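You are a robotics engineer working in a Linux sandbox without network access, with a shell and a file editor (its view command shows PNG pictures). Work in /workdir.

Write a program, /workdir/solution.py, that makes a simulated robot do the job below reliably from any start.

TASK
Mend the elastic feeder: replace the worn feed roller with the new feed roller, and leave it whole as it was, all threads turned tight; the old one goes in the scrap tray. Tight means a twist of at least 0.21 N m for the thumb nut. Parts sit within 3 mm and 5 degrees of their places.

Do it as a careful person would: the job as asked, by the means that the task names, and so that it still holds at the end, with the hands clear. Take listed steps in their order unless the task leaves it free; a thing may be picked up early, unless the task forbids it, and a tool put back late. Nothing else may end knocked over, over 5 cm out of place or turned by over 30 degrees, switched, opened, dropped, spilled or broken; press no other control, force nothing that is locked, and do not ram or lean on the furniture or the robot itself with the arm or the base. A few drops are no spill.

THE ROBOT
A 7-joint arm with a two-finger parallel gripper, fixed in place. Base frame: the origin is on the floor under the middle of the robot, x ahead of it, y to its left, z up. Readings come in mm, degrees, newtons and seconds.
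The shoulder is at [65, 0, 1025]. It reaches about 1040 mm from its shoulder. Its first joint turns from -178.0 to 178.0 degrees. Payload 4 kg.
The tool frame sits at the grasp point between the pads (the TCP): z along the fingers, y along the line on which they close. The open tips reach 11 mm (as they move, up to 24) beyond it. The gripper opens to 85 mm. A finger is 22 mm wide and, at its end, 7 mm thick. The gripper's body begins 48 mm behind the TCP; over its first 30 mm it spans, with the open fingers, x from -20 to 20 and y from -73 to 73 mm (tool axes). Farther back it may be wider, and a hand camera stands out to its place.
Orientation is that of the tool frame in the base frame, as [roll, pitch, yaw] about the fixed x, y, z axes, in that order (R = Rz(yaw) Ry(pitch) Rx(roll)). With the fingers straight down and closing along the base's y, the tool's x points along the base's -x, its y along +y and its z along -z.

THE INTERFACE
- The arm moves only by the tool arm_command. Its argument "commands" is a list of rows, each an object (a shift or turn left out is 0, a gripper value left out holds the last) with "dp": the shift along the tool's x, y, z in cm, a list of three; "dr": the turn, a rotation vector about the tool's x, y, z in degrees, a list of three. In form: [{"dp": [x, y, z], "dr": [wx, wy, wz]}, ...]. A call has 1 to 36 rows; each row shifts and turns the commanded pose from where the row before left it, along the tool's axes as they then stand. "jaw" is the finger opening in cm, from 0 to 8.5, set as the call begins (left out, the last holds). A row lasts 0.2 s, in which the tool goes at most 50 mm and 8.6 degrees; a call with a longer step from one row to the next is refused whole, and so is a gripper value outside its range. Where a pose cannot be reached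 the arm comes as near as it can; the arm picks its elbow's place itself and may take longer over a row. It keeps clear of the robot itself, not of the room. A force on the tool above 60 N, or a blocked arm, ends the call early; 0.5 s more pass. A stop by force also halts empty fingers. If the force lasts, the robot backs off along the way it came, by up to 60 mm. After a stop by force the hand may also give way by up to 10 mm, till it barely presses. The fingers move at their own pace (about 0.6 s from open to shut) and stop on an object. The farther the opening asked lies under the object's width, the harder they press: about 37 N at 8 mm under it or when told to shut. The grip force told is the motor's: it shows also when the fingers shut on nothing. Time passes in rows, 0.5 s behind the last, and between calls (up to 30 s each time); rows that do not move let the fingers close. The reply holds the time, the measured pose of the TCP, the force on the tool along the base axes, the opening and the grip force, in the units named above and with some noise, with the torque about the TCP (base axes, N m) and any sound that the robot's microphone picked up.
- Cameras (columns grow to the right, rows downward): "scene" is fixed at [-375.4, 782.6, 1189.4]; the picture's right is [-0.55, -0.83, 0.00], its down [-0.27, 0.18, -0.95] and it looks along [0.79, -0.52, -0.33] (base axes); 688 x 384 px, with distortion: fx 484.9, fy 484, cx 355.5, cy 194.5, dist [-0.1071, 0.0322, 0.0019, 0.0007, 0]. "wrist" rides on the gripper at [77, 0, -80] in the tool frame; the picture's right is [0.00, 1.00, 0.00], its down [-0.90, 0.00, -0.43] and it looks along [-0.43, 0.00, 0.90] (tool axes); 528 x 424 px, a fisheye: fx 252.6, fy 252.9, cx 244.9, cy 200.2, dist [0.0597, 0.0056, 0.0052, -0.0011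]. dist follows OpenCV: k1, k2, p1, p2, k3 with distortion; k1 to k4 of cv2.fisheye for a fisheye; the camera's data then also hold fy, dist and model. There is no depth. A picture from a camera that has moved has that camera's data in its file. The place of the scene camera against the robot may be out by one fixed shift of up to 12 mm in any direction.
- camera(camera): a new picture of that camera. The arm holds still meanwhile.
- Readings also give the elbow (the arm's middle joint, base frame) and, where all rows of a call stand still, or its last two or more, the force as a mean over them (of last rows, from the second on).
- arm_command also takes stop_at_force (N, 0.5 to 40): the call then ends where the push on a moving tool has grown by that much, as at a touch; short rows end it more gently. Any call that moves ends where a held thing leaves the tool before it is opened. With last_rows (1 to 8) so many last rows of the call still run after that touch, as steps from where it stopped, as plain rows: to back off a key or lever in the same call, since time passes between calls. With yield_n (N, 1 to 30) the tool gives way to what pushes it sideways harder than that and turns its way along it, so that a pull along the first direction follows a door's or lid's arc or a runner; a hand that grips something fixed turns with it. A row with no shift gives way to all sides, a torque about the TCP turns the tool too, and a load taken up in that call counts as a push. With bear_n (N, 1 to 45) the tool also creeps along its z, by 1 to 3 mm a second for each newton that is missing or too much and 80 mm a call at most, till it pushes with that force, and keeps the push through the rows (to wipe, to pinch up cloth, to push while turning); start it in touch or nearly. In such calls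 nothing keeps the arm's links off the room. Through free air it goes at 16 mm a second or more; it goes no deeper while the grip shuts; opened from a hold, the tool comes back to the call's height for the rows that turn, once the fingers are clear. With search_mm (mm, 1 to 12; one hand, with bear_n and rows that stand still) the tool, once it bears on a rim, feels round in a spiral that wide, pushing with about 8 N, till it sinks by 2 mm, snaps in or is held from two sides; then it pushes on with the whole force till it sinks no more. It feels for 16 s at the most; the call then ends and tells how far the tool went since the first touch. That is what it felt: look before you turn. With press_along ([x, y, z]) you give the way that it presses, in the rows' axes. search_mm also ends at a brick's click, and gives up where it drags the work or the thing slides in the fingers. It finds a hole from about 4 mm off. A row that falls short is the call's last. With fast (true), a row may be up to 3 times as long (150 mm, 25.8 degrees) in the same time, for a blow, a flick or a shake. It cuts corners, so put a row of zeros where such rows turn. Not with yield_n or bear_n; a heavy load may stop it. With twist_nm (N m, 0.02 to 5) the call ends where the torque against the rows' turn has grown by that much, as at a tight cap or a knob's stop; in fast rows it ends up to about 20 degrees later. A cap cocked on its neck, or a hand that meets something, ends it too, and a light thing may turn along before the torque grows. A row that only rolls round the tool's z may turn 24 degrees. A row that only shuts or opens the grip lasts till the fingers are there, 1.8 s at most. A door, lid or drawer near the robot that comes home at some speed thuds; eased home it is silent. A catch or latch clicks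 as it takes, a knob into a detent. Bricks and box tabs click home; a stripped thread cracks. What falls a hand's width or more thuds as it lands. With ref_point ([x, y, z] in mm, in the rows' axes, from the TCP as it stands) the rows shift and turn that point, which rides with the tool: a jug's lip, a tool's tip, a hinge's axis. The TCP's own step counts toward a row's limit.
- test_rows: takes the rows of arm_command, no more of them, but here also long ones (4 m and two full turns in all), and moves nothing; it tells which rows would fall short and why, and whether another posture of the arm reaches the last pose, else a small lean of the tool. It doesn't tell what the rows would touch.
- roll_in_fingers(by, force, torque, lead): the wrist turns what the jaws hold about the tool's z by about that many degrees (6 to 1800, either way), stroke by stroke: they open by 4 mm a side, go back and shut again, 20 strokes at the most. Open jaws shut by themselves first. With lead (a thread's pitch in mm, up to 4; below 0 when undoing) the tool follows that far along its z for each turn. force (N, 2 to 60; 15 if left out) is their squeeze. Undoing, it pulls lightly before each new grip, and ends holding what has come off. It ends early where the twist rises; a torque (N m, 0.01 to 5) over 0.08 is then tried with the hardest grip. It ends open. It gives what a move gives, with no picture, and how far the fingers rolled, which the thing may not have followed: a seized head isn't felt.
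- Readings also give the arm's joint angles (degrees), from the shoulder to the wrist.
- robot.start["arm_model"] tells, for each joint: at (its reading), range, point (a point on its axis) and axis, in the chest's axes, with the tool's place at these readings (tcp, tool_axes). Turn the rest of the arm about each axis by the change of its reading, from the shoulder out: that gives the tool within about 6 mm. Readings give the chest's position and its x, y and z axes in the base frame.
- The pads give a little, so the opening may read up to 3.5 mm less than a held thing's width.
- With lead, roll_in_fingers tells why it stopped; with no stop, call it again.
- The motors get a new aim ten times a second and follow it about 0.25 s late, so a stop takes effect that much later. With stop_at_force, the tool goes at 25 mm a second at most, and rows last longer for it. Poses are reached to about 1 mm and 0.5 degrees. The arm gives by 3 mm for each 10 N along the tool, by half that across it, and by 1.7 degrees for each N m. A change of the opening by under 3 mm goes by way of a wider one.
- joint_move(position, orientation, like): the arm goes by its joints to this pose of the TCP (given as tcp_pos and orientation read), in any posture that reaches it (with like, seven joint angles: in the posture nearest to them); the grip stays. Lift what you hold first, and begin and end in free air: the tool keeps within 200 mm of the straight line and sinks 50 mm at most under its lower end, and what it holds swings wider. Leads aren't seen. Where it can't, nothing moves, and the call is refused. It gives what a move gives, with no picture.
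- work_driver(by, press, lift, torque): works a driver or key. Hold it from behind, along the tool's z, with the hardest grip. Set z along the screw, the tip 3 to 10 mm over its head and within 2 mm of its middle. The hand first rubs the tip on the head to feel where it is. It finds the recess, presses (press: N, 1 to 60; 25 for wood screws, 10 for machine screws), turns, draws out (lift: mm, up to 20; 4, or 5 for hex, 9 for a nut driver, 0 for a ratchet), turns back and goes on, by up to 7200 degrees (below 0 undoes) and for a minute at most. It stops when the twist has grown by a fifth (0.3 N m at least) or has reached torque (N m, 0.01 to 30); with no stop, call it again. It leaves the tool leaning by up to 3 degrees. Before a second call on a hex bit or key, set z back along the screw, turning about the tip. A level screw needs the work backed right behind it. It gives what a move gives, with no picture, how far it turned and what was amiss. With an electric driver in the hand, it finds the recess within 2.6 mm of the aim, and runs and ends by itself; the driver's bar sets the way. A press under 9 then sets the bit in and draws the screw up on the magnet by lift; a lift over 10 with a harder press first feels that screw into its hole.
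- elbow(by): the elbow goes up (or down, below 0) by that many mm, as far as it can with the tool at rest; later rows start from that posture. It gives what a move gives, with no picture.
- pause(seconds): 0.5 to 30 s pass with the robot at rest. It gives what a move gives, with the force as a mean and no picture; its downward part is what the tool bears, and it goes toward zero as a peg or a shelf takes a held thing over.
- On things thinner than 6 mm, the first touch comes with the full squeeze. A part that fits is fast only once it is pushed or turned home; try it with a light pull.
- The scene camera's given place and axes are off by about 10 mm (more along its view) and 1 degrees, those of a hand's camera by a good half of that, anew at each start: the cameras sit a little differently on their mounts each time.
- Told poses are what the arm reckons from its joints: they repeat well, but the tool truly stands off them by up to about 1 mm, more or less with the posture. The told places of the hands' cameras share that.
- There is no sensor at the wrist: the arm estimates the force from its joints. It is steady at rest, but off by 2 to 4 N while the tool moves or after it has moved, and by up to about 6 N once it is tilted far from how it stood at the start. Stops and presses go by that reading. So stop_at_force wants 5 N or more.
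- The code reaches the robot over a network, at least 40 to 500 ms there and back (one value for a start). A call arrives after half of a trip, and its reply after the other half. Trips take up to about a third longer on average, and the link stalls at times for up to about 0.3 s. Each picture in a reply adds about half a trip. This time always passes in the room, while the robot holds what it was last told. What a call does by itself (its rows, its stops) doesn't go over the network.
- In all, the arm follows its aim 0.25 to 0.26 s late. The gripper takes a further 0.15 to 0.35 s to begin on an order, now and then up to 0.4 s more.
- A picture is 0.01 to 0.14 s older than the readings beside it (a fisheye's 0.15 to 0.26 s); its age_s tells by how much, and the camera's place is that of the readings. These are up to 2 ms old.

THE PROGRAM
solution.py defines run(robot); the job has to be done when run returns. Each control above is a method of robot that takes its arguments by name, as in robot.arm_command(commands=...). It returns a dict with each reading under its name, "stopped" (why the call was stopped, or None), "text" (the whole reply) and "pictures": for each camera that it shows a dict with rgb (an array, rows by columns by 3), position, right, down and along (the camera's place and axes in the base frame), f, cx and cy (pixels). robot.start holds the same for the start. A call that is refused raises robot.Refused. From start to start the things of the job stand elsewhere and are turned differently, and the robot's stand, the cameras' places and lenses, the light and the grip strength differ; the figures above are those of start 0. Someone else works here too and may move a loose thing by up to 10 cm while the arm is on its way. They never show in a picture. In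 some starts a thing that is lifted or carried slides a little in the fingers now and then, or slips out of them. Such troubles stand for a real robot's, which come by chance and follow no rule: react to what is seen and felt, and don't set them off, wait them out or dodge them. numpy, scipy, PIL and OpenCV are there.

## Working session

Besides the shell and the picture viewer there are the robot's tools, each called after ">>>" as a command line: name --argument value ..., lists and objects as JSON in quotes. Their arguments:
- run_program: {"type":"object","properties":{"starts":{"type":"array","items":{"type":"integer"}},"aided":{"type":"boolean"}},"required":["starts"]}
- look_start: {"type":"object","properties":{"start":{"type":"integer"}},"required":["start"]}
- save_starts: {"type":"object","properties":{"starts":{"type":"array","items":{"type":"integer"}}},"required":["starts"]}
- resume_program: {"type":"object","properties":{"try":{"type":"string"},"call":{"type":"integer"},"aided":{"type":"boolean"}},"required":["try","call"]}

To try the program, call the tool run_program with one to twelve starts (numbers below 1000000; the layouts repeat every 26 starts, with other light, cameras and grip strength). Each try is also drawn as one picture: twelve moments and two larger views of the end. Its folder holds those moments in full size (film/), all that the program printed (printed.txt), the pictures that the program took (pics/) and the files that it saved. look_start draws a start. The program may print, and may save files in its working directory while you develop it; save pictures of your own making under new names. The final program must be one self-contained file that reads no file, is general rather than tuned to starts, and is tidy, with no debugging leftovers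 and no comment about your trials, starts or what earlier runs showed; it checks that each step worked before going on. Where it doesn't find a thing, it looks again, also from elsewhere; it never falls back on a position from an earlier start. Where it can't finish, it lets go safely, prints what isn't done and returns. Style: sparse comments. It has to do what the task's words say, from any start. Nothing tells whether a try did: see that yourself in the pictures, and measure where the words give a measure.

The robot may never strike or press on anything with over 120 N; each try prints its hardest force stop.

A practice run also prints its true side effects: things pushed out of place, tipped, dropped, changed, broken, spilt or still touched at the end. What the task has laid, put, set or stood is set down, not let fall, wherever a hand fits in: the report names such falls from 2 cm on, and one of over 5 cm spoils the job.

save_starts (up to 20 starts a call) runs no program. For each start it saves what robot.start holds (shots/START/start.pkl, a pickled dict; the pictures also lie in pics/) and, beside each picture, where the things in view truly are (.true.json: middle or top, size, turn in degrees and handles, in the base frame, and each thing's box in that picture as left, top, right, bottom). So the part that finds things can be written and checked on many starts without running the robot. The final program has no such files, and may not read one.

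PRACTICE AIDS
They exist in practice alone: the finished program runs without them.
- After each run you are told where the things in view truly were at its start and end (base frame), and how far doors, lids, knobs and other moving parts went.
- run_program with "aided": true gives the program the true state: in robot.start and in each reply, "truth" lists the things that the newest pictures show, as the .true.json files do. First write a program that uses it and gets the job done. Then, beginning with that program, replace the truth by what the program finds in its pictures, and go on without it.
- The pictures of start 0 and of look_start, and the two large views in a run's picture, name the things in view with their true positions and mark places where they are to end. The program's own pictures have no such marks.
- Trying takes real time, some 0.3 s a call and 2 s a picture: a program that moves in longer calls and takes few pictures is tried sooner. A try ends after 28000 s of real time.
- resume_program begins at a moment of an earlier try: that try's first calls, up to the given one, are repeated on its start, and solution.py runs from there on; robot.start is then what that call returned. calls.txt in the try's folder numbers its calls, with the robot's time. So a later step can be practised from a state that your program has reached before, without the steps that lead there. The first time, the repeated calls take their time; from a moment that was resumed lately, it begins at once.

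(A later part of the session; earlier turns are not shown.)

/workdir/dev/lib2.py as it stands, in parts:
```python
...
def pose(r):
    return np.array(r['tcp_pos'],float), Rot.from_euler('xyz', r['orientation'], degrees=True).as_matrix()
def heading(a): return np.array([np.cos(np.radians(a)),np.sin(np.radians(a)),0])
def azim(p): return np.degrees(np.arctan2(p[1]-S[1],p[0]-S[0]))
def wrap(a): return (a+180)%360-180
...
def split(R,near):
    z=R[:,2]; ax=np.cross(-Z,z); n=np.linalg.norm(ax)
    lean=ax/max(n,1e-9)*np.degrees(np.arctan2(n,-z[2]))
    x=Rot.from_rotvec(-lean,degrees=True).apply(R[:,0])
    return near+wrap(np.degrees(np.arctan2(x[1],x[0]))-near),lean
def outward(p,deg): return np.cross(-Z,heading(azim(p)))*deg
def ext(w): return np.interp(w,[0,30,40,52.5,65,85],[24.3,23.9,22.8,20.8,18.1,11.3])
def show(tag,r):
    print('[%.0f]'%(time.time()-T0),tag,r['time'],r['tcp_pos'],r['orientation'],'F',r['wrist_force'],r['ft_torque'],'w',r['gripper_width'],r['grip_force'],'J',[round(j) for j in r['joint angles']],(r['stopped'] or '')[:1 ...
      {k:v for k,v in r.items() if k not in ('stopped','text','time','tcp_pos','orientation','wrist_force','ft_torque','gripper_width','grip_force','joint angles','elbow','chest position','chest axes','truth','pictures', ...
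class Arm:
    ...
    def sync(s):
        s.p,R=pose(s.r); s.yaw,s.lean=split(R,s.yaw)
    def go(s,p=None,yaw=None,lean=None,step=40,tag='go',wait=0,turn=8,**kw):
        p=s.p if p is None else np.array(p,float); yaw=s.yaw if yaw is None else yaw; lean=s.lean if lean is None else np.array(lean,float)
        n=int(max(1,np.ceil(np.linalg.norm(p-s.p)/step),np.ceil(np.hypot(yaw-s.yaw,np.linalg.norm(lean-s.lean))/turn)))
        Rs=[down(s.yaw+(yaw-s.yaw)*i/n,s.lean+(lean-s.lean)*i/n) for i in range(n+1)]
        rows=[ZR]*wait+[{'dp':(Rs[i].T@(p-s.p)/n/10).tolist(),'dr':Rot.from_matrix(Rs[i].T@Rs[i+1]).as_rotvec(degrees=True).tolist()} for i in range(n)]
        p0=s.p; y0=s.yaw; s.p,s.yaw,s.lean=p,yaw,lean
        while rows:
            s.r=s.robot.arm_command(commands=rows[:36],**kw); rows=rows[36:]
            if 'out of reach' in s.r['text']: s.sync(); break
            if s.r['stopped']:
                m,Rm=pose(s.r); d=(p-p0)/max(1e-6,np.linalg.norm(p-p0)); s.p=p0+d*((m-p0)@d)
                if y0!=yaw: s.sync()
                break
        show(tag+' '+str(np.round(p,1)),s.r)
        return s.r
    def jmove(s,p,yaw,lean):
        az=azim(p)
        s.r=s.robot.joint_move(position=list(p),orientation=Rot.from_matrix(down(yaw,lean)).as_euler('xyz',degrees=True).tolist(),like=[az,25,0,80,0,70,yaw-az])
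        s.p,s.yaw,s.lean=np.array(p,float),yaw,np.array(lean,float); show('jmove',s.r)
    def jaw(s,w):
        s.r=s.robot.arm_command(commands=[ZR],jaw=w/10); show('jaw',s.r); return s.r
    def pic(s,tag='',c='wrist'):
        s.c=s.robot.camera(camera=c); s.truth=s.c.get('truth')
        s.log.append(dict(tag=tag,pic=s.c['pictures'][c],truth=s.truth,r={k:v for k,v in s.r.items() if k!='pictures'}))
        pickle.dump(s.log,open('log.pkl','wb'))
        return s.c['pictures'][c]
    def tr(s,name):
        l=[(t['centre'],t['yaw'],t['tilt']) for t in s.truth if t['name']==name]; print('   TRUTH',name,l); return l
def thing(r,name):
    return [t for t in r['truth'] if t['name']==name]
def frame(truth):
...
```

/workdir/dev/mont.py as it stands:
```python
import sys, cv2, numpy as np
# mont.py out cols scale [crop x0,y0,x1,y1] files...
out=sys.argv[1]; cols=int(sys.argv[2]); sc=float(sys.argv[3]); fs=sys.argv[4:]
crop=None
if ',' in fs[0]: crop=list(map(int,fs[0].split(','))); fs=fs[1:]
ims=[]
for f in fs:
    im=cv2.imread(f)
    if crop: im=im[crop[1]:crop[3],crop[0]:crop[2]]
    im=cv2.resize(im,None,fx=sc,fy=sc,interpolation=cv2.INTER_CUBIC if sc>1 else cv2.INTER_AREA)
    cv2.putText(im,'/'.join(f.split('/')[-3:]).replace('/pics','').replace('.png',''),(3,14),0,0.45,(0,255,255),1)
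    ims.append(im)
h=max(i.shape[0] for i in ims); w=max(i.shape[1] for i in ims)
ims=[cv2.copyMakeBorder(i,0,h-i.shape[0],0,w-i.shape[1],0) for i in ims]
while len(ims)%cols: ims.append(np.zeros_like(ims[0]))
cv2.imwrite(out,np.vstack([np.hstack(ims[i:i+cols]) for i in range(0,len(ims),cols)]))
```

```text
truly, at the start (base frame, mm): elastic feeder base middle [177.0, -660.0, 754.0], turned -178.0 degrees; feed roller middle [-11.0, -426.0, 719.0], turned -131.0 degrees; pinch roller middle [156.0, -661.0, 735.0], turned -178.0 degrees; bearing plate middle [177.0, -660.0, 758.0], turned -178.0 degrees; gear middle [197.0, -660.0, 768.0], turned -178.0 degrees; gear middle [156.0, -661.0, 768.0], turned -171.0 degrees; top plate middle [177.0, -660.0, 781.0], turned -178.0 degrees; hand wheel middle [197.0, -660.0, 794.0], turned -178.0 degrees; thumb nut middle [255.0, -658.0, 792.0], turned -178.0 degrees; thumb nut middle [99.0, -663.0, 792.0], turned -178.0 degrees; worn feed roller middle [197.0, -660.0, 735.0], turned -178.0 degrees; iron plug middle [540.0, -570.0, 725.0], turned 0.0 degrees
truly, at the end (base frame, mm): elastic feeder base middle [177.0, -660.0, 754.0], turned -178.0 degrees; feed roller middle [-11.0, -426.0, 719.0], turned -131.0 degrees; pinch roller middle [156.0, -661.0, 735.0], turned -178.0 degrees; bearing plate middle [177.0, -660.0, 758.0], turned -178.0 degrees; gear middle [197.0, -660.0, 768.0], turned -178.0 degrees; gear middle [156.0, -661.0, 768.0], turned -171.0 degrees; top plate middle [177.0, -660.0, 781.0], turned -178.0 degrees; hand wheel middle [197.0, -660.0, 794.0], turned -178.0 degrees; thumb nut middle [255.0, -658.0, 792.0], turned -178.0 degrees; thumb nut middle [99.0, -663.0, 792.0], turned -178.0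 degrees; worn feed roller middle [197.0, -660.0, 735.0], turned -178.0 degrees; scrap top [-9.0, -582.0, 708.0], turned -93.0 degrees; scrap tray middle [-9.0, -582.0, 720.0], turned -93.0 degrees; poly mailer middle [280.0, -898.0, 734.0], its own corners [[73.0, -1022.0, 733.0], [473.0, -1041.0, 735.0], [487.0, -774.0, 733.0], [87.0, -755.0, 733.0]], 100% lying open; banded mailer bundle middle [280.0, -900.0, 718.0], turned -4.0 degrees; iron plug middle [540.0, -570.0, 725.0], turned 0.0 degrees
[4] jmove 7.4 [405.7, -441.1, 1029.9] [-180.0, -11.8, -51.9] F [1.1, 0.9, 1.4] [-0.08, 0.27, -0.07] w 85.2 0.0 J [-54, 27, -3, 76, 2, 66, -1]  
[10] go [-112.6 -532.8 1030. ] 11.9 [-112.3, -532.6, 1030.0] [179.9, -11.9, -107.9] F [-1.3, -1.1, -1.4] [0.08, -0.24, -0.1] w 85.2 0.3 J [-98, 27, 17, 76, -9, 66, 7]  
[13] go [ 157.7 -551.4 1030. ] 14.9 [156.9, -551.2, 1030.0] [179.9, -12.0, -80.1] F [-0.3, -0.6, -0.7] [0.16, -0.18, 0.07] w 85.2 0.1 J [-76, 27, 7, 76, -4, 66, 3]  
[18] go [ 177. -660.  894.] 18.7 [177.4, -659.9, 894.7] [-179.9, -0.1, 1.9] F [-2.0, 0.2, 0.6] [0.02, -0.41, 0.06] w 85.2 0.0 J [-83, 59, -9, 38, 7, 83, 79]  
[21] go [ 177. -660.  854.] 22.1 [177.5, -660.2, 854.7] [-179.9, 0.1, -88.1] F [-1.3, -0.7, 2.4] [0.02, -0.32, 0.02] w 85.2 0.1 J [-78, 60, 8, 43, -7, 77, -5]  
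[25] go [ 177. -660.  854.] 24.4 [177.1, -659.5, 854.3] [179.9, 0.2, 2.1] F [-0.9, -0.6, -0.2] [0.08, -0.06, 0.12] w 85.2 0.0 J [-95, 68, -56, 42, 51, 85, 63]  
[28] go [ 177. -660.  854.] 26.9 [177.0, -659.9, 855.4] [179.8, 0.0, 92.1] F [-0.6, 0.2, -0.4] [0.03, -0.2, 0.06] w 85.2 0.0 J [-96, 73, -70, 42, 64, 90, 150]  
[32] go [ 177. -660.  854.] 29.7 [176.5, -659.3, 854.4] [179.9, 0.1, 1.9] F [1.0, -1.0, -0.8] [0.21, 0.1, 0.08] w 0.0 25.8 J [-83, 60, -9, 44, 8, 77, 78]  
[33] go [ 135.  -661.5  829. ] 30.8 [134.4, -661.3, 829.4] [179.9, 0.0, 1.9] F [-1.8, -1.5, 0.1] [0.21, -0.2, 0.0] w 0.0 25.8 J [-87, 61, -9, 47, 8, 73, 82]  
[40] go [ 135.  -661.5  794. ] 34.5 [134.7, -661.5, 808.8] [179.9, 0.1, 1.9] F [-0.3, -1.5, -0.2] [0.28, -0.07, -0.08] w 0.0 25.8 J [-87, 62, -9, 48, 9, 70, 82] stopped in row 15: the force on the tool changed by as much as was asked; the commanded pose now lies on the r 
[45] go [ 177. -660.  904.] 36.7 [176.3, -660.5, 903.9] [-179.8, 0.0, 1.9] F [-0.6, -0.5, 0.5] [0.2, -0.04, -0.01] w 85.2 0.1 J [-83, 59, -9, 37, 8, 85, 79]

start 23: the program ran to its end; ended at 36 s after 21 calls; force stops 0; side effects: none; picture: runs/010_start23/film.png
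truly, at the start (base frame, mm): elastic feeder base middle [657.0, 1.0, 754.0], turned -98.0 degrees; feed roller middle [454.0, -198.0, 719.0], turned -129.0 degrees; pinch roller middle [654.0, -19.0, 735.0], turned -98.0 degrees; bearing plate middle [657.0, 1.0, 758.0], turned -98.0 degrees; top plate middle [657.0, 1.0, 781.0], turned -98.0 degrees; hand wheel middle [659.0, 21.0, 794.0], turned -98.0 degrees; thumb nut middle [668.0, 78.0, 792.0], turned -98.0 degrees; thumb nut middle [645.0, -76.0, 792.0], turned -98.0 degrees; worn feed roller middle [659.0, 21.0, 735.0], turned -98.0 degrees; scrap top [354.0, -368.0, 708.0], turned -135.0 degrees; scrap tray middle [354.0, -368.0, 720.0], turned -135.0 degrees; leaflet middle [133.0, -595.0, 837.0], turned -133.0 degrees
truly, at the end (base frame, mm): elastic feeder base middle [657.0, 1.0, 754.0], turned -98.0 degrees; feed roller middle [454.0, -198.0, 719.0], turned -129.0 degrees; pinch roller middle [654.0, -19.0, 735.0], turned -98.0 degrees; bearing plate middle [657.0, 1.0, 758.0], turned -98.0 degrees; top plate middle [657.0, 1.0, 781.0], turned -98.0 degrees; hand wheel middle [659.0, 21.0, 794.0], turned -98.0 degrees; thumb nut middle [668.0, 78.0, 792.0], turned -98.0 degrees; thumb nut middle [645.0, -76.0, 792.0], turned -98.0 degrees; worn feed roller middle [659.0, 21.0, 735.0], turned -98.0 degrees; scrap top [354.0, -368.0, 708.0], turned -135.0 degrees; iron plug middle [820.0, 156.0, 725.0], turned 45.0 degrees; poly mailer middle [868.0, -260.0, 734.0], its own corners [[810.0, -494.0, 733.0], [1106.0, -225.0, 735.0], [926.0, -26.0, 733.0], [631.0, -296.0, 733.0]], 100% lying open; banded mailer bundle middle [870.0, -262.0, 718.0], turned 41.0 degrees
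[4] jmove 7.2 [554.8, -262.1, 1030.1] [-179.7, -12.0, -28.1] F [1.1, 2.2, 1.8] [-0.31, 0.04, -0.25] w 85.2 0.1 J [-30, 27, -3, 76, 2, 66, -1]  
[8] go [ 554.   263.7 1030. ] 11.1 [553.7, 265.0, 1029.5] [179.8, -12.0, 28.2] F [0.0, 2.6, 1.1] [-0.39, -0.02, -0.16] w 85.2 0.2 J [16, 28, -21, 75, 12, 66, -9]  
[11] go [6.20e+02 9.00e-01 1.03e+03] 14.2 [620.1, 2.1, 1030.0] [179.8, -11.8, 0.1] F [2.4, 1.7, 1.2] [-0.26, 0.38, -0.24] w 85.2 0.0 J [-8, 28, -13, 75, 8, 66, -6]  
[15] go [657.   1. 894.] 17.5 [657.0, 1.3, 894.2] [-180.0, -0.3, 82.1] F [1.9, 2.6, 3.7] [-0.41, 0.29, -0.2] w 85.2 0.0 J [-13, 49, -29, 64, 22, 71, 68]  
[18] go [657.   1. 854.] 20.9 [656.9, 1.9, 854.4] [-179.8, 0.1, -7.7] F [0.9, 0.8, 3.1] [-0.24, 0.1, -0.07] w 85.2 0.2 J [-4, 49, -8, 68, 6, 64, -12]  
[21] go [657.   1. 854.] 23.0 [657.4, 1.8, 854.9] [179.8, -0.3, 82.2] F [2.5, 1.2, 1.5] [-0.16, 0.31, -0.14] w 85.2 0.0 J [-26, 67, -71, 66, 61, 83, 48]  
[24] go [657.   1. 854.] 26.4 [657.0, 1.4, 854.4] [179.8, 0.2, 172.0] F [2.7, 2.5, 3.1] [-0.41, 0.23, 0.06] w 85.2 0.1 J [-28, 73, -83, 66, 72, 90, 134]  
[28] go [657.   1. 854.] 29.4 [656.6, 1.0, 853.1] [-179.8, 0.1, 82.1] F [0.9, 2.3, 0.0] [-0.22, 0.14, -0.18] w 0.0 31.2 J [-11, 51, -23, 67, 19, 66, 70]  
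[29] go [651.2 -40.6 829. ] 30.6 [650.8, -41.1, 828.8] [-179.8, 0.0, 82.1] F [2.0, 2.5, 1.9] [-0.39, 0.36, -0.17] w 0.0 31.8 J [-15, 52, -22, 70, 20, 62, 73]  
[36] go [651.2 -40.6 794. ] 34.2 [650.9, -41.5, 808.8] [-179.8, 0.1, 82.1] F [3.3, 1.2, 3.4] [-0.21, 0.55, -0.1] w 0.0 30.8 J [-15, 54, -22, 71, 20, 60, 73] stopped in row 13: the force on the tool changed by as much as was asked; the commanded pose now lies on the r 
[41] go [657.   1. 904.] 35.9 [656.2, 1.3, 904.2] [179.9, -0.1, 82.1] F [0.0, 2.4, 1.5] [-0.43, -0.08, -0.12] w 84.9 0.1 J [-11, 48, -23, 64, 18, 72, 71]

start 25: the program ran to its end; ended at 33 s after 21 calls; force stops 0; side effects: none; picture: runs/010_start25/film.png
truly, at the start (base frame, mm): elastic feeder base middle [542.0, 505.0, 754.0], turned -119.0 degrees; feed roller middle [484.0, 98.0, 719.0], turned -49.0 degrees; pinch roller middle [532.0, 488.0, 735.0], turned -119.0 degrees; bearing plate middle [542.0, 505.0, 758.0], turned -119.0 degrees; gear middle [552.0, 523.0, 768.0], turned -119.0 degrees; top plate middle [542.0, 505.0, 781.0], turned -119.0 degrees; hand wheel middle [552.0, 523.0, 794.0], turned -119.0 degrees; thumb nut middle [580.0, 573.0, 792.0], turned -119.0 degrees; thumb nut middle [504.0, 437.0, 792.0], turned -119.0 degrees; worn feed roller middle [552.0, 523.0, 735.0], turned -119.0 degrees; scrap top [580.0, 260.0, 708.0], turned 96.0 degrees; scrap tray middle [580.0, 260.0, 720.0], turned 96.0 degrees
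truly, at the end (base frame, mm): elastic feeder base middle [542.0, 505.0, 754.0], turned -119.0 degrees; feed roller middle [484.0, 98.0, 719.0], turned -49.0 degrees; pinch roller middle [532.0, 488.0, 735.0], turned -119.0 degrees; bearing plate middle [542.0, 505.0, 758.0], turned -119.0 degrees; gear middle [552.0, 523.0, 768.0], turned -119.0 degrees; top plate middle [542.0, 505.0, 781.0], turned -119.0 degrees; hand wheel middle [552.0, 523.0, 794.0], turned -119.0 degrees; thumb nut middle [580.0, 573.0, 792.0], turned -119.0 degrees; thumb nut middle [504.0, 437.0, 792.0], turned -119.0 degrees; worn feed roller middle [552.0, 523.0, 735.0], turned -119.0 degrees; scrap top [580.0, 260.0, 708.0], turned 96.0 degrees; iron plug middle [570.0, 740.0, 725.0], turned 90.0 degrees; scrap tray middle [580.0, 260.0, 720.0], turned 96.0 degrees; poly mailer middle [898.0, 480.0, 734.0], its own corners [[1022.0, 274.0, 733.0], [1040.0, 673.0, 735.0], [773.0, 687.0, 733.0], [755.0, 287.0, 733.0]], 100% lying open; banded mailer bundle middle [900.0, 480.0, 718.0], turned 86.0 degrees
[5] jmove 7.9 [591.6, 176.1, 1030.4] [179.9, -12.3, 18.5] F [0.1, 0.3, -1.0] [-0.08, 0.07, -0.04] w 85.3 0.1 J [18, 26, -1, 76, 1, 65, 0]  
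[10] go [ 211.2  539.2 1030. ] 11.6 [210.8, 539.8, 1030.0] [179.8, -12.0, 74.6] F [1.4, 0.5, -0.3] [-0.12, 0.17, 0.08] w 85.3 0.1 J [61, 28, -22, 75, 12, 66, -9]  
[12] go [ 446.6  405.1 1030. ] 13.9 [446.7, 405.1, 1030.1] [180.0, -11.7, 46.5] F [0.1, -0.9, -0.1] [0.07, 0.08, 0.07] w 85.3 0.1 J [38, 28, -13, 75, 7, 66, -5]  
[15] go [542. 505. 894.] 16.0 [542.3, 506.0, 894.1] [-179.9, 0.0, 60.9] F [0.2, 0.6, -0.5] [-0.12, 0.02, 0.05] w 85.3 0.0 J [44, 67, -12, 22, 11, 92, 12]  
[18] go [542. 505. 854.] 19.3 [542.3, 505.0, 854.6] [179.9, 0.1, -29.4] F [0.7, -0.5, -1.0] [0.0, 0.12, -0.03] w 85.3 0.0 J [46, 66, -1, 29, 0, 85, -76]  
[21] go [542. 505. 854.] 21.7 [542.2, 504.9, 854.6] [179.8, 0.1, 61.0] F [0.7, 0.3, -0.7] [-0.07, 0.14, -0.08] w 85.3 0.1 J [40, 69, -34, 28, 31, 87, 6]  
[24] go [542. 505. 854.] 24.2 [543.0, 505.2, 855.2] [-179.8, -0.1, 151.4] F [0.0, -0.1, -1.5] [-0.08, 0.01, -0.03] w 85.3 0.1 J [38, 71, -44, 27, 41, 89, 95]  
[27] go [542. 505. 854.] 26.5 [541.6, 505.5, 855.7] [180.0, 0.0, 60.9] F [0.9, -0.9, -0.2] [0.1, 0.26, -0.05] w 0.0 28.1 J [49, 66, 14, 29, -12, 85, 18]  
[28] go [521.6 468.3 829. ] 27.5 [521.2, 468.7, 830.1] [-180.0, -0.1, 61.2] F [-0.3, -0.4, 0.1] [0.06, 0.0, 0.12] w 0.0 28.1 J [50, 59, 13, 51, -12, 71, 22]  
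[35] go [521.6 468.3 794. ] 31.4 [522.0, 467.9, 808.9] [-180.0, 0.1, 61.1] F [-0.1, -0.5, 0.4] [-0.04, 0.08, 0.1] w 0.0 27.5 J [50, 60, 12, 52, -12, 69, 22] stopped in row 15: the force on the tool changed by as much as was asked; the commanded pose now lies on the r 
[40] go [542. 505. 904.] 33.0 [542.1, 505.0, 903.6] [179.9, 0.2, 61.2] F [-0.6, -0.1, -1.1] [-0.03, 0.04, -0.04] w 85.0 0.0 J [48, 66, 12, 21, -11, 94, 17]
```

```bash
cd /workdir; ls -l --time-style=full-iso runs/010*/{solution.py,printed.txt} | awk '{print $7,$9}'
```

```text
17:53:35.108553434 runs/010_start0/printed.txt
17:52:48.744110028 runs/010_start0/solution.py
17:52:47.970929474 runs/010_start12/printed.txt
17:51:57.351272701 runs/010_start12/solution.py
17:52:47.969602024 runs/010_start16/printed.txt
17:51:58.062748289 runs/010_start16/solution.py
17:53:55.169213609 runs/010_start17/printed.txt
17:53:18.603049208 runs/010_start17/solution.py
17:53:58.041376974 runs/010_start19/printed.txt
17:53:20.637553097 runs/010_start19/solution.py
17:53:33.593825605 runs/010_start22/printed.txt
17:52:46.320078723 runs/010_start22/solution.py
17:54:02.085377122 runs/010_start23/printed.txt
17:53:19.978201106 runs/010_start23/solution.py
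17:53:54.804028041 runs/010_start25/printed.txt
17:53:14.767236777 runs/010_start25/solution.py
17:52:51.686475073 runs/010_start4/printed.txt
17:51:57.546697470 runs/010_start4/solution.py
17:53:31.719443526 runs/010_start5/printed.txt
17:52:48.653639313 runs/010_start5/solution.py
17:53:36.335230821 runs/010_start7/printed.txt
17:52:48.658148503 runs/010_start7/solution.py
17:52:44.976281013 runs/010_start8/printed.txt
17:51:57.932314897 runs/010_start8/solution.py
```

```bash
cd /workdir; python3 dev/mont.py dev/m.png 4 0.85 $(for s in 0 8 19 23; do ls runs/010_start$s/pics/*_wrist.png | sed -n '2p;3p;5p;6p'; done)
python3 - <<'E'
import pickle,numpy as np
from scipy.spatial.transform import Rotation as Rot
for s in (0,22):
  for l in pickle.load(open(f'/workdir/runs/010_start{s}/log.pkl','rb'))[:-1]:
    d=l['r'];w=l['pic'];R=Rot.from_euler('xyz',d['orientation'],degrees=True).as_matrix()
    print((R.T@(w['position']-d['tcp_pos'])).round(1),(R.T@w['along']).round(4),(R.T@w['right']).round(4),w['age_s'])
E
```

```text
[ 77.   -0.7 -79.6] [-0.4298  0.0019  0.9029] [ 0.001   1.     -0.0016] 0.185
[ 76.8   0.2 -79.6] [-0.4289  0.0031  0.9034] [ 7.0e-04  1.0e+00 -3.2e-03] 0.174
[ 76.8  -0.5 -79.7] [-0.4302  0.0016  0.9027] [ 1.7e-03  1.0e+00 -9.0e-04] 0.161
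[ 77.2  -0.5 -79.7] [-0.4302  0.0015  0.9028] [ 1.2e-03  1.0e+00 -9.0e-04] 0.179
[ 76.6  -0.2 -79.6] [-0.4304 -0.      0.9027] [4.e-04 1.e+00 2.e-04] 0.161
[ 77.   -0.1 -78.7] [-0.4316  0.004   0.9021] [ 3.0e-04  1.0e+00 -4.2e-03] 0.192
[ 77.2   0.5 -79.4] [-0.4309 -0.0013  0.9024] [-1.3e-03  1.0e+00  7.0e-04] 0.191
[ 76.9  -0.4 -79.9] [-4.296e-01  8.000e-04  9.031e-01] [ 3.e-04  1.e+00 -6.e-04] 0.188
[ 77.1  -0.4 -79.2] [-4.293e-01  8.000e-04  9.033e-01] [ 6.e-04  1.e+00 -6.e-04] 0.185
[ 75.    0.2 -77.3] [-0.4291  0.002   0.9032] [ 0.0014  1.     -0.0015] 0.218
[ 75.7   0.8 -77.3] [-4.293e-01 -3.000e-04  9.031e-01] [0.0017 1.     0.0012] 0.229
[ 75.7   0.5 -77. ] [-4.296e-01  7.000e-04  9.030e-01] [ 0.0012  1.     -0.    ] 0.205
[ 75.1   0.  -77.5] [-0.4301  0.0016  0.9027] [ 1.7e-03  1.0e+00 -8.0e-04] 0.205
[ 75.5   0.7 -76.9] [-0.4295  0.0014  0.9031] [ 2.e-03  1.e+00 -6.e-04] 0.214
[ 74.9   0.3 -77.2] [-0.4302  0.0016  0.9028] [-2.e-04  1.e+00 -2.e-03] 0.202
[ 75.6  -0.5 -77. ] [-4.307e-01 -4.000e-04  9.025e-01] [-1.0000e-04  1.0001e+00  4.0000e-04] 0.203
[ 75.2  -0.2 -77. ] [-0.4315  0.0019  0.9022] [ 0.0017  1.     -0.0012] 0.213
[ 75.2  -0.1 -77. ] [-0.4306  0.0017  0.9026] [ 0.0013  1.     -0.0013] 0.217
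```

View /workdir/dev/m.png

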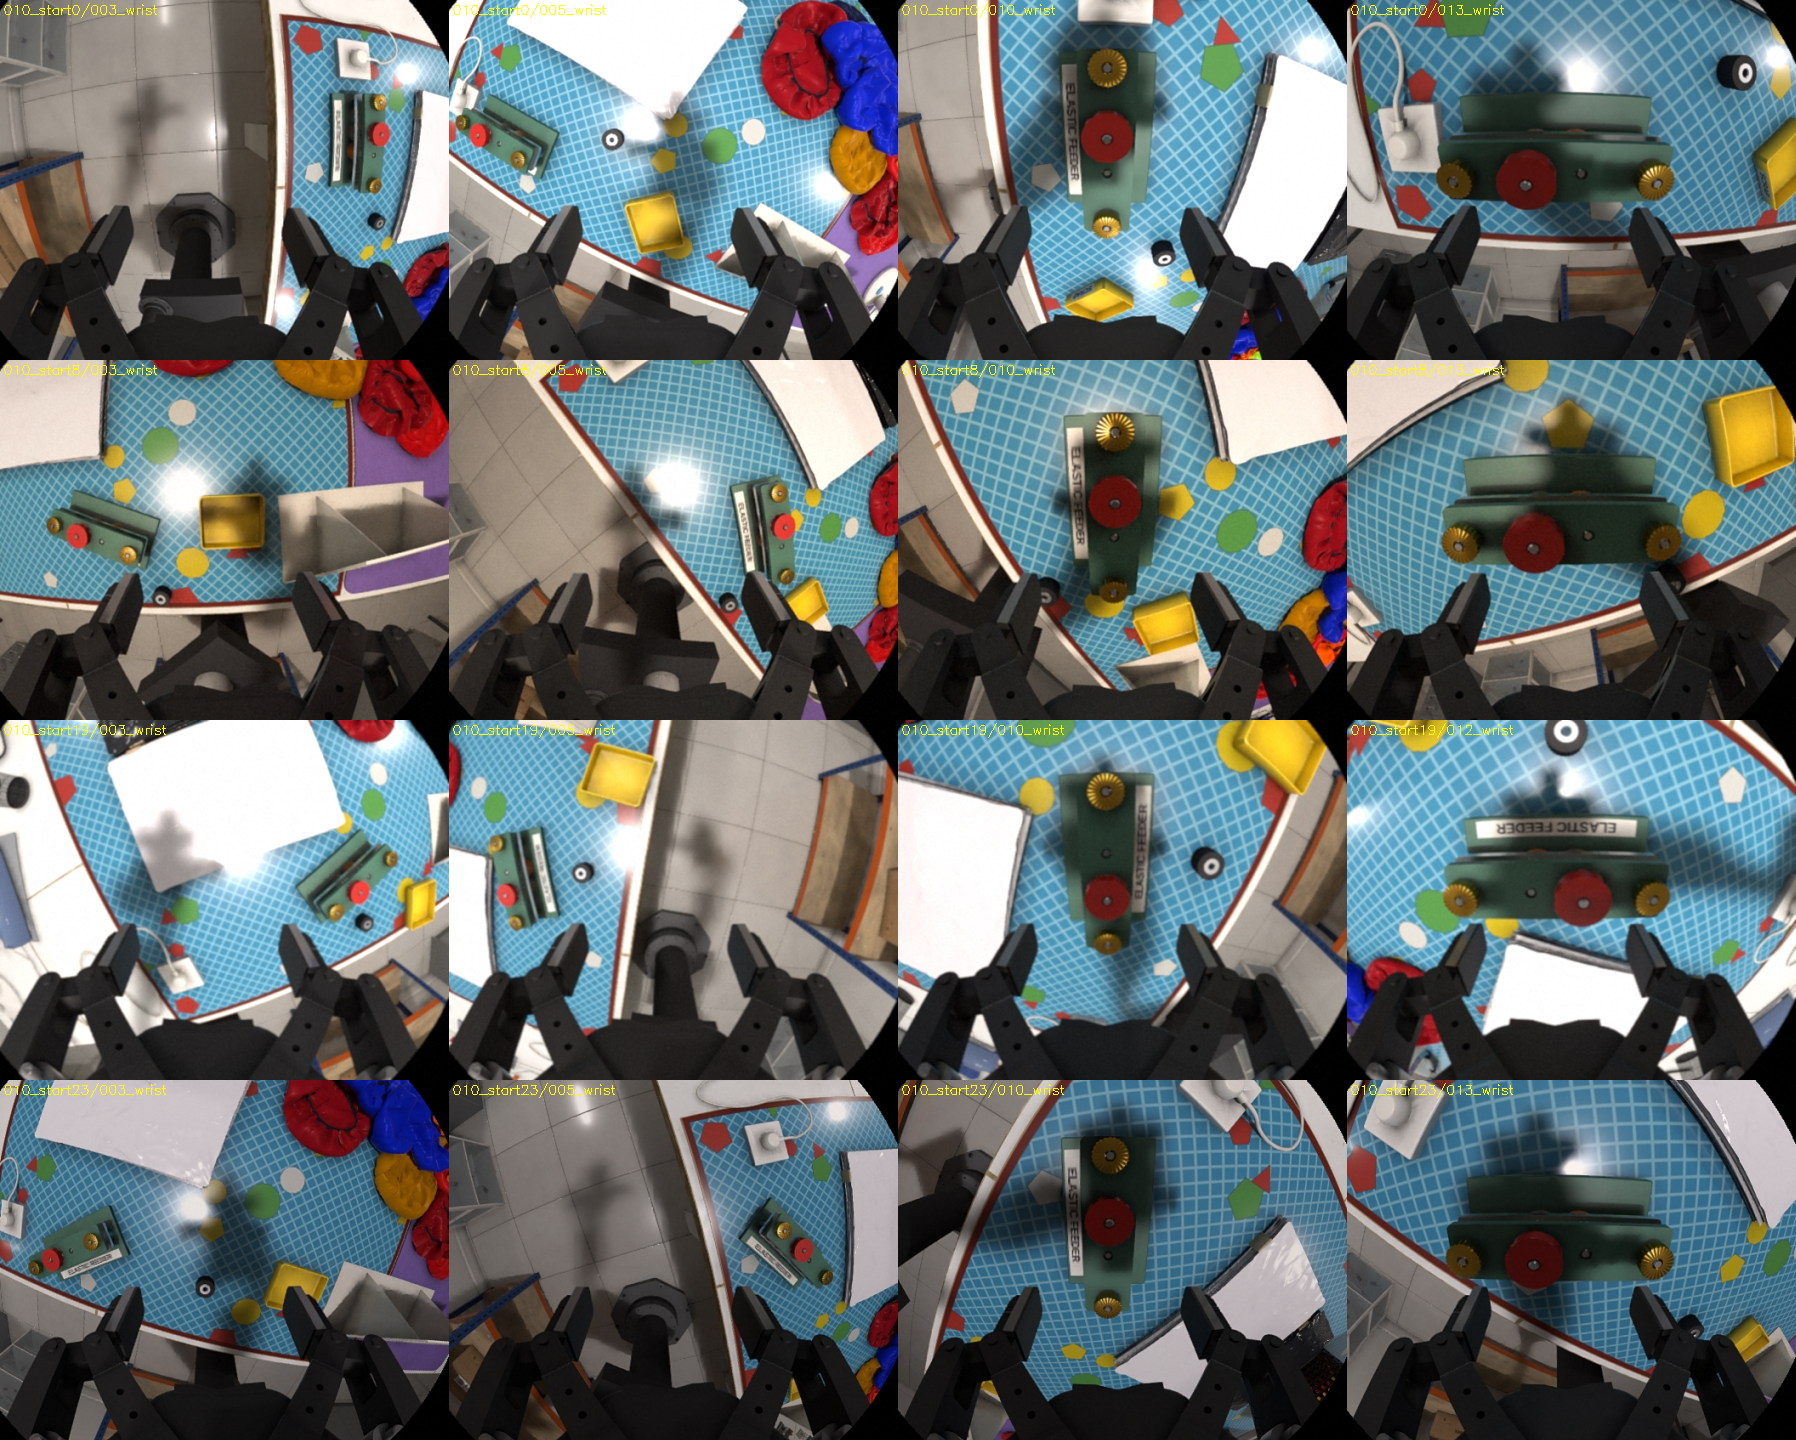

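```bash
cd /workdir; cat > dev/v0.py <<'E'
import numpy as np, cv2, pickle
from scipy.spatial.transform import Rotation as Rot
def project(pic,P):
    C=np.array([pic['right'],pic['down'],pic['along']])
    q=(P-pic['position'])@C.T
    k=pic['dist']
    if pic['model']=='fisheye':
        r=np.hypot(q[...,0],q[...,1])+1e-9; t=np.arctan2(r,q[...,2]); t2=t*t
        d=t*(1+t2*(k[0]+t2*(k[1]+t2*(k[2]+t2*k[3]))))/r
        x,y=q[...,0]*d,q[...,1]*d; ok=t<1.2
    else:
        z=np.maximum(q[...,2],1e-3); a,b=q[...,0]/z,q[...,1]/z; r2=a*a+b*b
        d=1+r2*(k[0]+r2*(k[1]+r2*k[4]))
        x=a*d+2*k[2]*a*b+k[3]*(r2+2*a*a); y=b*d+k[2]*(r2+2*b*b)+2*k[3]*a*b; ok=(r2<1.2)&(q[...,2]>0)
    uv=np.stack([pic['f']*x+pic['cx'],pic['fy']*y+pic['cy']],-1)
    uv[~ok]=-1000
    return uv
def chroma(rgb,s=1.0):
    im=cv2.GaussianBlur(rgb.astype(np.float32),(0,0),s)+6
    L=np.log(im); return np.dstack([L[...,0]-L[...,1],L[...,2]-L[...,1]])
E
cat > dev/map0.py <<'E'
import sys; sys.path.insert(0,'dev')
from v0 import *
out=[]
for s in (0,4,5,7,8,12,16,17,19,22,23,25):
    log=pickle.load(open(f'runs/010_start{s}/log.pkl','rb'))
    b=[t for t in log[3]['truth'] if t['name']=='elastic feeder base'][0]
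    c=np.array(b['centre'])
    g=np.arange(-440,440,2.)
    X,Y=np.meshgrid(c[0]+g,c[1]-g); P=np.dstack([X,Y,X*0+704])
    ims=[];free=0
    for l in log[:7]:
        uv=project(l['pic'],P).astype(np.float32)
        ch=chroma(l['pic']['rgb'],1.5)
        m=((ch[...,0]<-0.2)&(ch[...,1]>0.05)&(ch[...,1]<0.4)&(l['pic']['rgb'].max(2)>35)).astype(np.uint8)
        m=cv2.morphologyEx(m,cv2.MORPH_OPEN,np.ones((3,3)))
        im=cv2.remap(l['pic']['rgb'],uv,None,1).astype(float); im[im.max(2)<30]=np.nan
        ims.append(im); free=free+cv2.remap(m,uv,None,0)
    im=np.nan_to_num(np.nanmedian(ims,0)).astype(np.uint8)
    im[free>0]=(im[free>0]*0.4+np.array([150,150,150])).astype(np.uint8)
    r=np.hypot(X-60,Y); im[(abs(r-700)<2)|(abs(r-290)<2)]=(255,0,255)
    cv2.putText(im,str(s),(5,25),0,0.8,(255,255,0),2); out.append(im[...,::-1])
cv2.imwrite('dev/m.png',np.vstack([np.hstack(out[i:i+4]) for i in (0,4,8)]))
E
python3 dev/map0.py 2>&1 | grep -v -i warn
```

```text
  im=np.nan_to_num(np.nanmedian(ims,0)).astype(np.uint8)
```

View /workdir/dev/m.png

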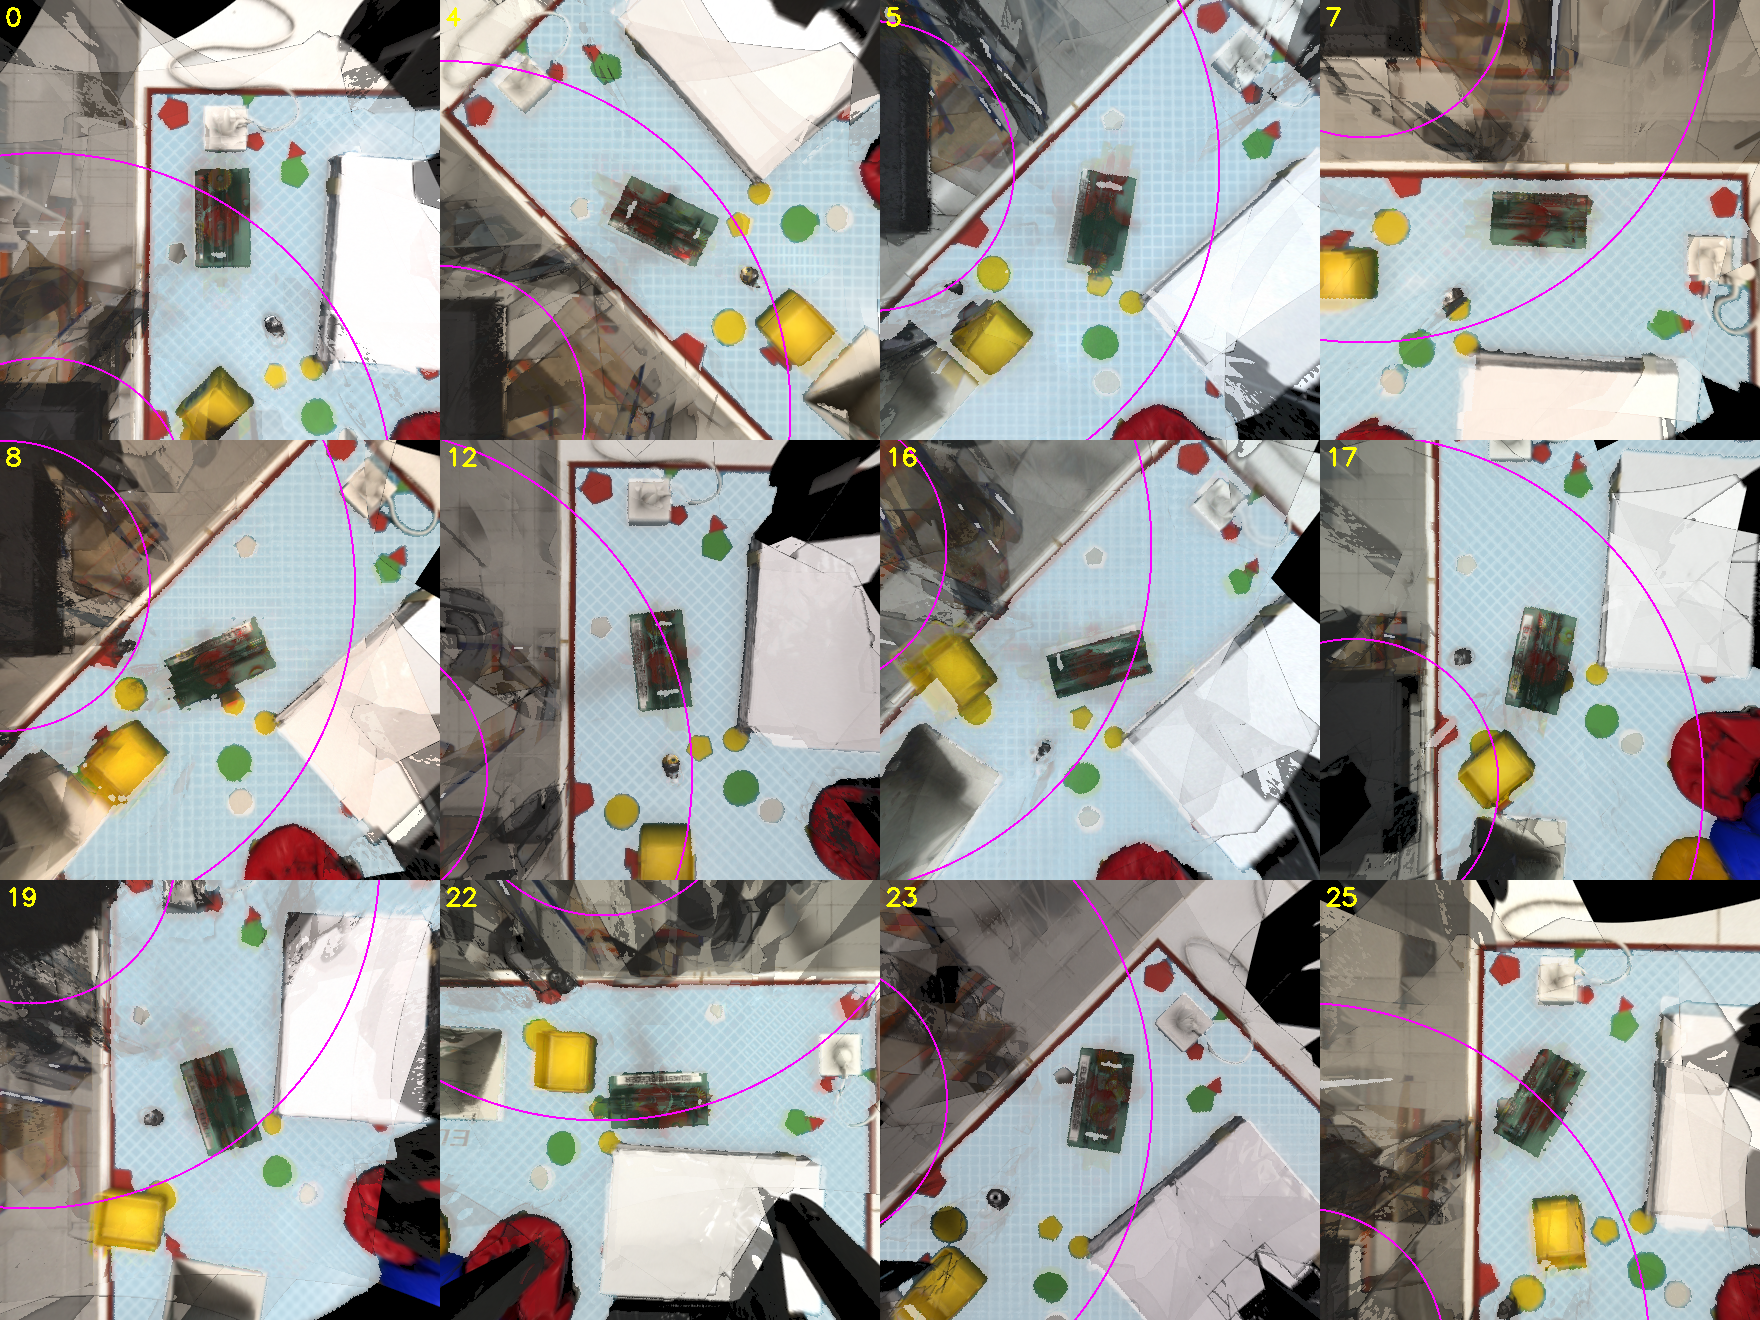

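```bash
cd /workdir; sed -i "s/^def show(tag,r):/DBG=open('dbg.txt','w') if os.path.exists('.link') else sys.stdout\ndef dbg(*a): print(*a,file=DBG,flush=True)\ndef show(tag,r):/; s/    print('\[%.0f\]'/    dbg('[%.0f]'/; s/print('   TRUTH'/dbg('   TRUTH'/" dev/lib2.py
cat dev/lib2.py dev/v0.py > solution.py; cat >> solution.py <<'E'
from scipy import ndimage
TZ=704.
def matmask(pic):
    ch=chroma(pic['rgb'],1.5)
    m=((ch[...,0]<-0.2)&(ch[...,1]>0.05)&(ch[...,1]<0.4)&(pic['rgb'].max(2)>35)).astype(np.uint8)
    return cv2.morphologyEx(m,cv2.MORPH_OPEN,np.ones((3,3)))
def rectpts(x0,x1,y0,y1,st=8):
    X,Y=np.meshgrid(np.linspace(x0,x1,int((x1-x0)/st)+2),np.linspace(y0,y1,int((y1-y0)/st)+2)); return np.c_[X.ravel(),Y.ravel()]
class Map:
    def __init__(s,c,pics):
        s.o=c[:2]-500; g=np.arange(250)*4.
        s.X,s.Y=np.meshgrid(s.o[0]+g,s.o[1]+g,indexing='ij')
        s.free={}
        for h in (0,40,80,150,240):
            f=0
            for p in pics:
                uv=project(p,np.dstack([s.X,s.Y,s.X*0+TZ+h])).astype(np.float32); f=f+cv2.remap(matmask(p),uv,None,0)
            s.free[h]=f>0
    def rect(s,c,yaw,a,b):
        u=heading(yaw); dx,dy=s.X-c[0],s.Y-c[1]
        return (abs(dx*u[0]+dy*u[1])<a)&(abs(-dx*u[1]+dy*u[0])<b)
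    def hits(s,occ,yaw,x0,x1,b):
        g=np.arange(-35,36)*4.; dx,dy=np.meshgrid(g,g,indexing='ij'); u=heading(yaw)
        x=dx*u[0]+dy*u[1]; k=((x>x0)&(x<x1)&(abs(-dx*u[1]+dy*u[0])<b)).astype(np.float32)
        return cv2.filter2D(occ.astype(np.float32),-1,k,borderType=cv2.BORDER_REPLICATE)>0.5
    def spot(s,c,fyaw,hl,w,yaws):
        best=None; r=np.hypot(s.X-60,s.Y); az=np.degrees(np.arctan2(s.Y,s.X-60))
        feeder=s.rect(c,fyaw,104,36)
        for yaw in yaws:
            bad=s.hits(~s.free[0],yaw,-hl-10,hl+10,w/2+10)|s.hits(~s.free[0],yaw,-16,16,w/2+24)|s.hits(~s.free[40]|feeder,yaw,-28,28,80)|s.hits(~s.free[80]|feeder,yaw,0,112,32)
            roll=wrap(yaw-az)
            cost=np.hypot(s.X-c[0],s.Y-c[1])+bad*1e4+((r>690)|(r<310))*1e4+abs(wrap(yaw-yaws[0]))*0.5+(abs(roll)>130)*1e4
            i=np.unravel_index(cost.argmin(),cost.shape)
            if best is None or cost[i]<best[0]: best=(cost[i],np.array([s.X[i],s.Y[i],TZ]),az[i]+roll[i])
        s.free[0]&=~s.rect(best[1],best[2],hl+4,w/2+4)&~s.rect(best[1],best[2],12,w/2+14)
        dbg('spot',best); return best[1:]
PARTS={'wheel':('hand wheel',-20.5,81,18,44,3),'nutA':('thumb nut',-78,81,15,30,2),'nutB':('thumb nut',78,81,15,30,2),'top':('top plate',0,73,8,52,1),
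 'gearA':('gear',-20.5,58,12,40,1.5),'gearB':('gear',20.5,58,12,40,1.5),'bearing':('bearing plate',0,50,8,52,1),'worn':('worn feed roller',-20.5,16,30,40,19),'new':('feed roller',-20.5,16,30,40,19)}
def run(robot):
    a=Arm(robot)
    b=thing(robot.start,'elastic feeder base')[0]
    c=np.array([*b['centre'][:2],704.]); az=azim(c); rf=np.linalg.norm((c-S)[:2])
    side=1 if azim(a.p)>az else -1
    seen={}
    def pic(tag):
        a.pic(tag)
        for t in a.truth:
            if t['name'] in('feed roller','scrap tray','elastic feeder base'):
                if t['name'] in seen and np.linalg.norm(np.array(seen[t['name']]['centre'])-t['centre'])>0.5: dbg('   MOVED',t['name'],t['centre'],t['yaw'])
                seen[t['name']]=t
    def near(name,p):
        l=[t for t in a.truth if t['name']==name]
        if not l: dbg('   NOT SEEN',name); return None
        t=min(l,key=lambda t:np.linalg.norm(np.array(t['centre'])-p)); dbg('   TRUTH',name,t['centre'],t['yaw'],t['tilt']); return t
    for k,d in enumerate((side*28,-side*28,0)):
        p=S+heading(az+d)*min(rf-20,560)+Z*1030
        ln=outward(p,12)
        if k==0: a.jmove(p,az+d,ln)
        else: a.go(p,az+d,ln)
        pic('survey')
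    y0=az+wrap(2*(b['yaw']-az))/2
    for k,(d,h) in enumerate(((-90,150),(0,190),(90,150),(0,150))):
        a.go(c+Z*h,y0+d,(0,0,0)); pic('calib')
    c,yaw=frame(a.truth); y0=y0+wrap(2*(yaw-y0))/2; u=heading(yaw)
    m=Map(c,[l['pic'] for l in a.log]); spots={}
    for n in ('top','bearing','nutA','nutB','gearA','gearB','wheel'):
        spots[n]=m.spot(c,yaw,95 if PARTS[n][4]==52 else PARTS[n][4]/2,PARTS[n][4],y0+np.arange(0,360,15))
    def roll(deg,dz=0,wait=0,step=24,**kw):
        n=int(np.ceil(abs(deg)/step))
        a.r=robot.arm_command(commands=[ZR]*wait+[{'dp':[0,0,dz/n/10],'dr':[0,0,deg/n]}]*n,**kw)
        a.p=a.p-Z*dz; a.yaw-=deg
        if a.r['stopped'] or 'out of reach' in a.r['text']: a.sync()
        show('roll %.0f'%deg,a.r)
    def carry(p,yaw,z):
        if a.p[2]<z-1: a.go([*a.p[:2],z],tag='up')
        a.go([*p[:2],z],yaw,tag='carry')
    def look_frame():
        nonlocal c,u,y0
        try:
            c2,yaw2=frame(a.truth)
            if np.linalg.norm(c2-c)>1.2 or abs(wrap(yaw2-yaw))>1.2: c=c2; u=heading(yaw2); y0=y0+wrap(2*(yaw2-y0))/2; dbg('   frame',c,yaw2)
        except Exception as e: dbg('noframe')
    def park(n):
        name,off,z0,h,w,g=PARTS[n]; zg=g+ext(w); p,py=spots[n]
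        a.go([*a.p[:2],TZ+109+zg],step=12,tag='lift'); pic(n+':lifted'); near(name,a.p)
        carry(p,py,a.p[2]); a.go(p+Z*(zg+8)); pic(n+':lowered'); near(name,a.p)
        a.go(p+Z*(zg-4),step=2,stop_at_force=5,tag='setdown'); a.go(a.p+Z*0.5,wait=4,jaw=(w+14)/10); a.go(p+Z*(zg+45)); pic(n+':parked'); near(name,p)
    def take(n):
        name,off,z0,h,w,g=PARTS[n]; zg=g+ext(w)
        carry(c+u*off,y0,TZ+135); a.jaw(w+14); pic(n+':above'); look_frame()
        a.go(c+u*off+Z*(z0+zg),stop_at_force=10,tag='descend'); a.jaw(0); pic(n+':gripped'); near(name,a.p)
    def fetch(n,p,py):
        name,off,z0,h,w,g=PARTS[n]; zg=g+ext(w)
        carry(p,py,TZ+135); a.go(p+Z*(zg+45),jaw=(w+14)/10); pic(n+':fetch'); t=near(name,p)
        if np.linalg.norm(np.array(t['centre'][:2])-p[:2])>1.5:
            p=np.array([*t['centre'][:2],TZ])
            if w==52: py=py+wrap(2*(t['yaw']-py))/2
            a.go(p+Z*(zg+45),py); pic(n+':fetch')
        a.go(p+Z*zg,stop_at_force=10,tag='descend'); a.jaw(0); pic(n+':regripped'); near(name,a.p)
    def fit(n,yaw=None,err=(0,0,0)):
        name,off,z0,h,w,g=PARTS[n]; zg=g+ext(w)
        carry(c+u*off,y0,TZ+109+zg); pic(n+':hover'); look_frame(); near(name,a.p)
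        if yaw is not None: a.go(yaw=yaw,turn=24)
        seat=TZ+z0+zg+(8 if 'nut' in n else 0)
        a.go([*(c+u*off+err)[:2],a.p[2]-2])
        for k in range(3):
            a.go([*a.p[:2],seat-3],step=3,stop_at_force=5,tag='insert'); pic(n+':insert'); near(name,a.p)
            if a.r['tcp_pos'][2]<seat+2: break
            a.r=robot.arm_command(commands=[ZR]*2,bear_n=6,search_mm=4); show('search',a.r); dbg(a.r['text'].replace('\n','; ')); a.sync(); pic(n+':searched'); near(name,a.p)
        if 'nut' not in n:
            a.go(a.p+Z*0.5,wait=4,jaw=(w+14)/10); a.go([*a.p[:2],TZ+135]); pic(n+':fitted'); near(name,a.p)
    take('wheel'); park('wheel')
    for n in ('nutA','nutB'):
        N=c+u*PARTS[n][1]; carry(N,y0,TZ+135); a.jaw(42); pic(n+':above'); look_frame()
        a.go(yaw=azim(N)-170,turn=24); a.go(N+Z*(83+ext(30)),stop_at_force=10)
        if n=='nutA':
            a.jaw(0)
            for k in range(8): roll(-1.5 if k<6 else -5)
            pic(n+':loosened'); near('thumb nut',N)
        for k in range(7):
            roll(-345,-1.25*345/360,wait=3,jaw=2.6 if k else 0)
            if k==6: break
            roll(345,wait=3,jaw=3.8)
        a.go(a.p+Z*4,stop_at_force=8,tag='pull'); pic(n+':off'); near('thumb nut',N)
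        a.go(a.p+Z*15,stop_at_force=8); a.go(yaw=y0,turn=24); park(n)
    for n in ('top','gearA','gearB','bearing'): take(n); park(n)
    take('worn')
    t=seen['scrap tray']; spots['worn']=(np.array([*t['centre'][:2],708.]),azim(t['centre'])); park('worn')
    p=np.array([*seen['feed roller']['centre'][:2],TZ]); fetch('new',p,azim(p)); fit('new')
    for n in ('bearing','gearB','gearA','top'): fetch(n,*spots[n]); fit(n)
    for n in ('nutB','nutA'):
        N=c+u*PARTS[n][1]
        fetch(n,*spots[n]); fit(n,azim(N)+170)
        for k in range(6):
            roll(345,1.25*345/360,wait=3 if k else 0,jaw=2.6,twist_nm=0.25); pic(n+':screw'); near('thumb nut',N)
            if a.r['stopped']: break
            roll(-345,wait=3,jaw=3.8)
        a.r=robot.roll_in_fingers(by=720,force=15,torque=0.3,lead=1.25); show('tighten',a.r); dbg(a.r['text'].replace('\n','; ')); a.sync(); pic(n+':tight'); near('thumb nut',N)
        a.yaw,_=split(pose(a.r)[1],azim(N)+a.r['joint angles'][6]); a.go(a.p+Z*25)
    fetch('wheel',*spots['wheel']); fit('wheel')
    a.go(c+Z*190,jaw=8.5); pic('end')
E
```

```text
(no output)
```

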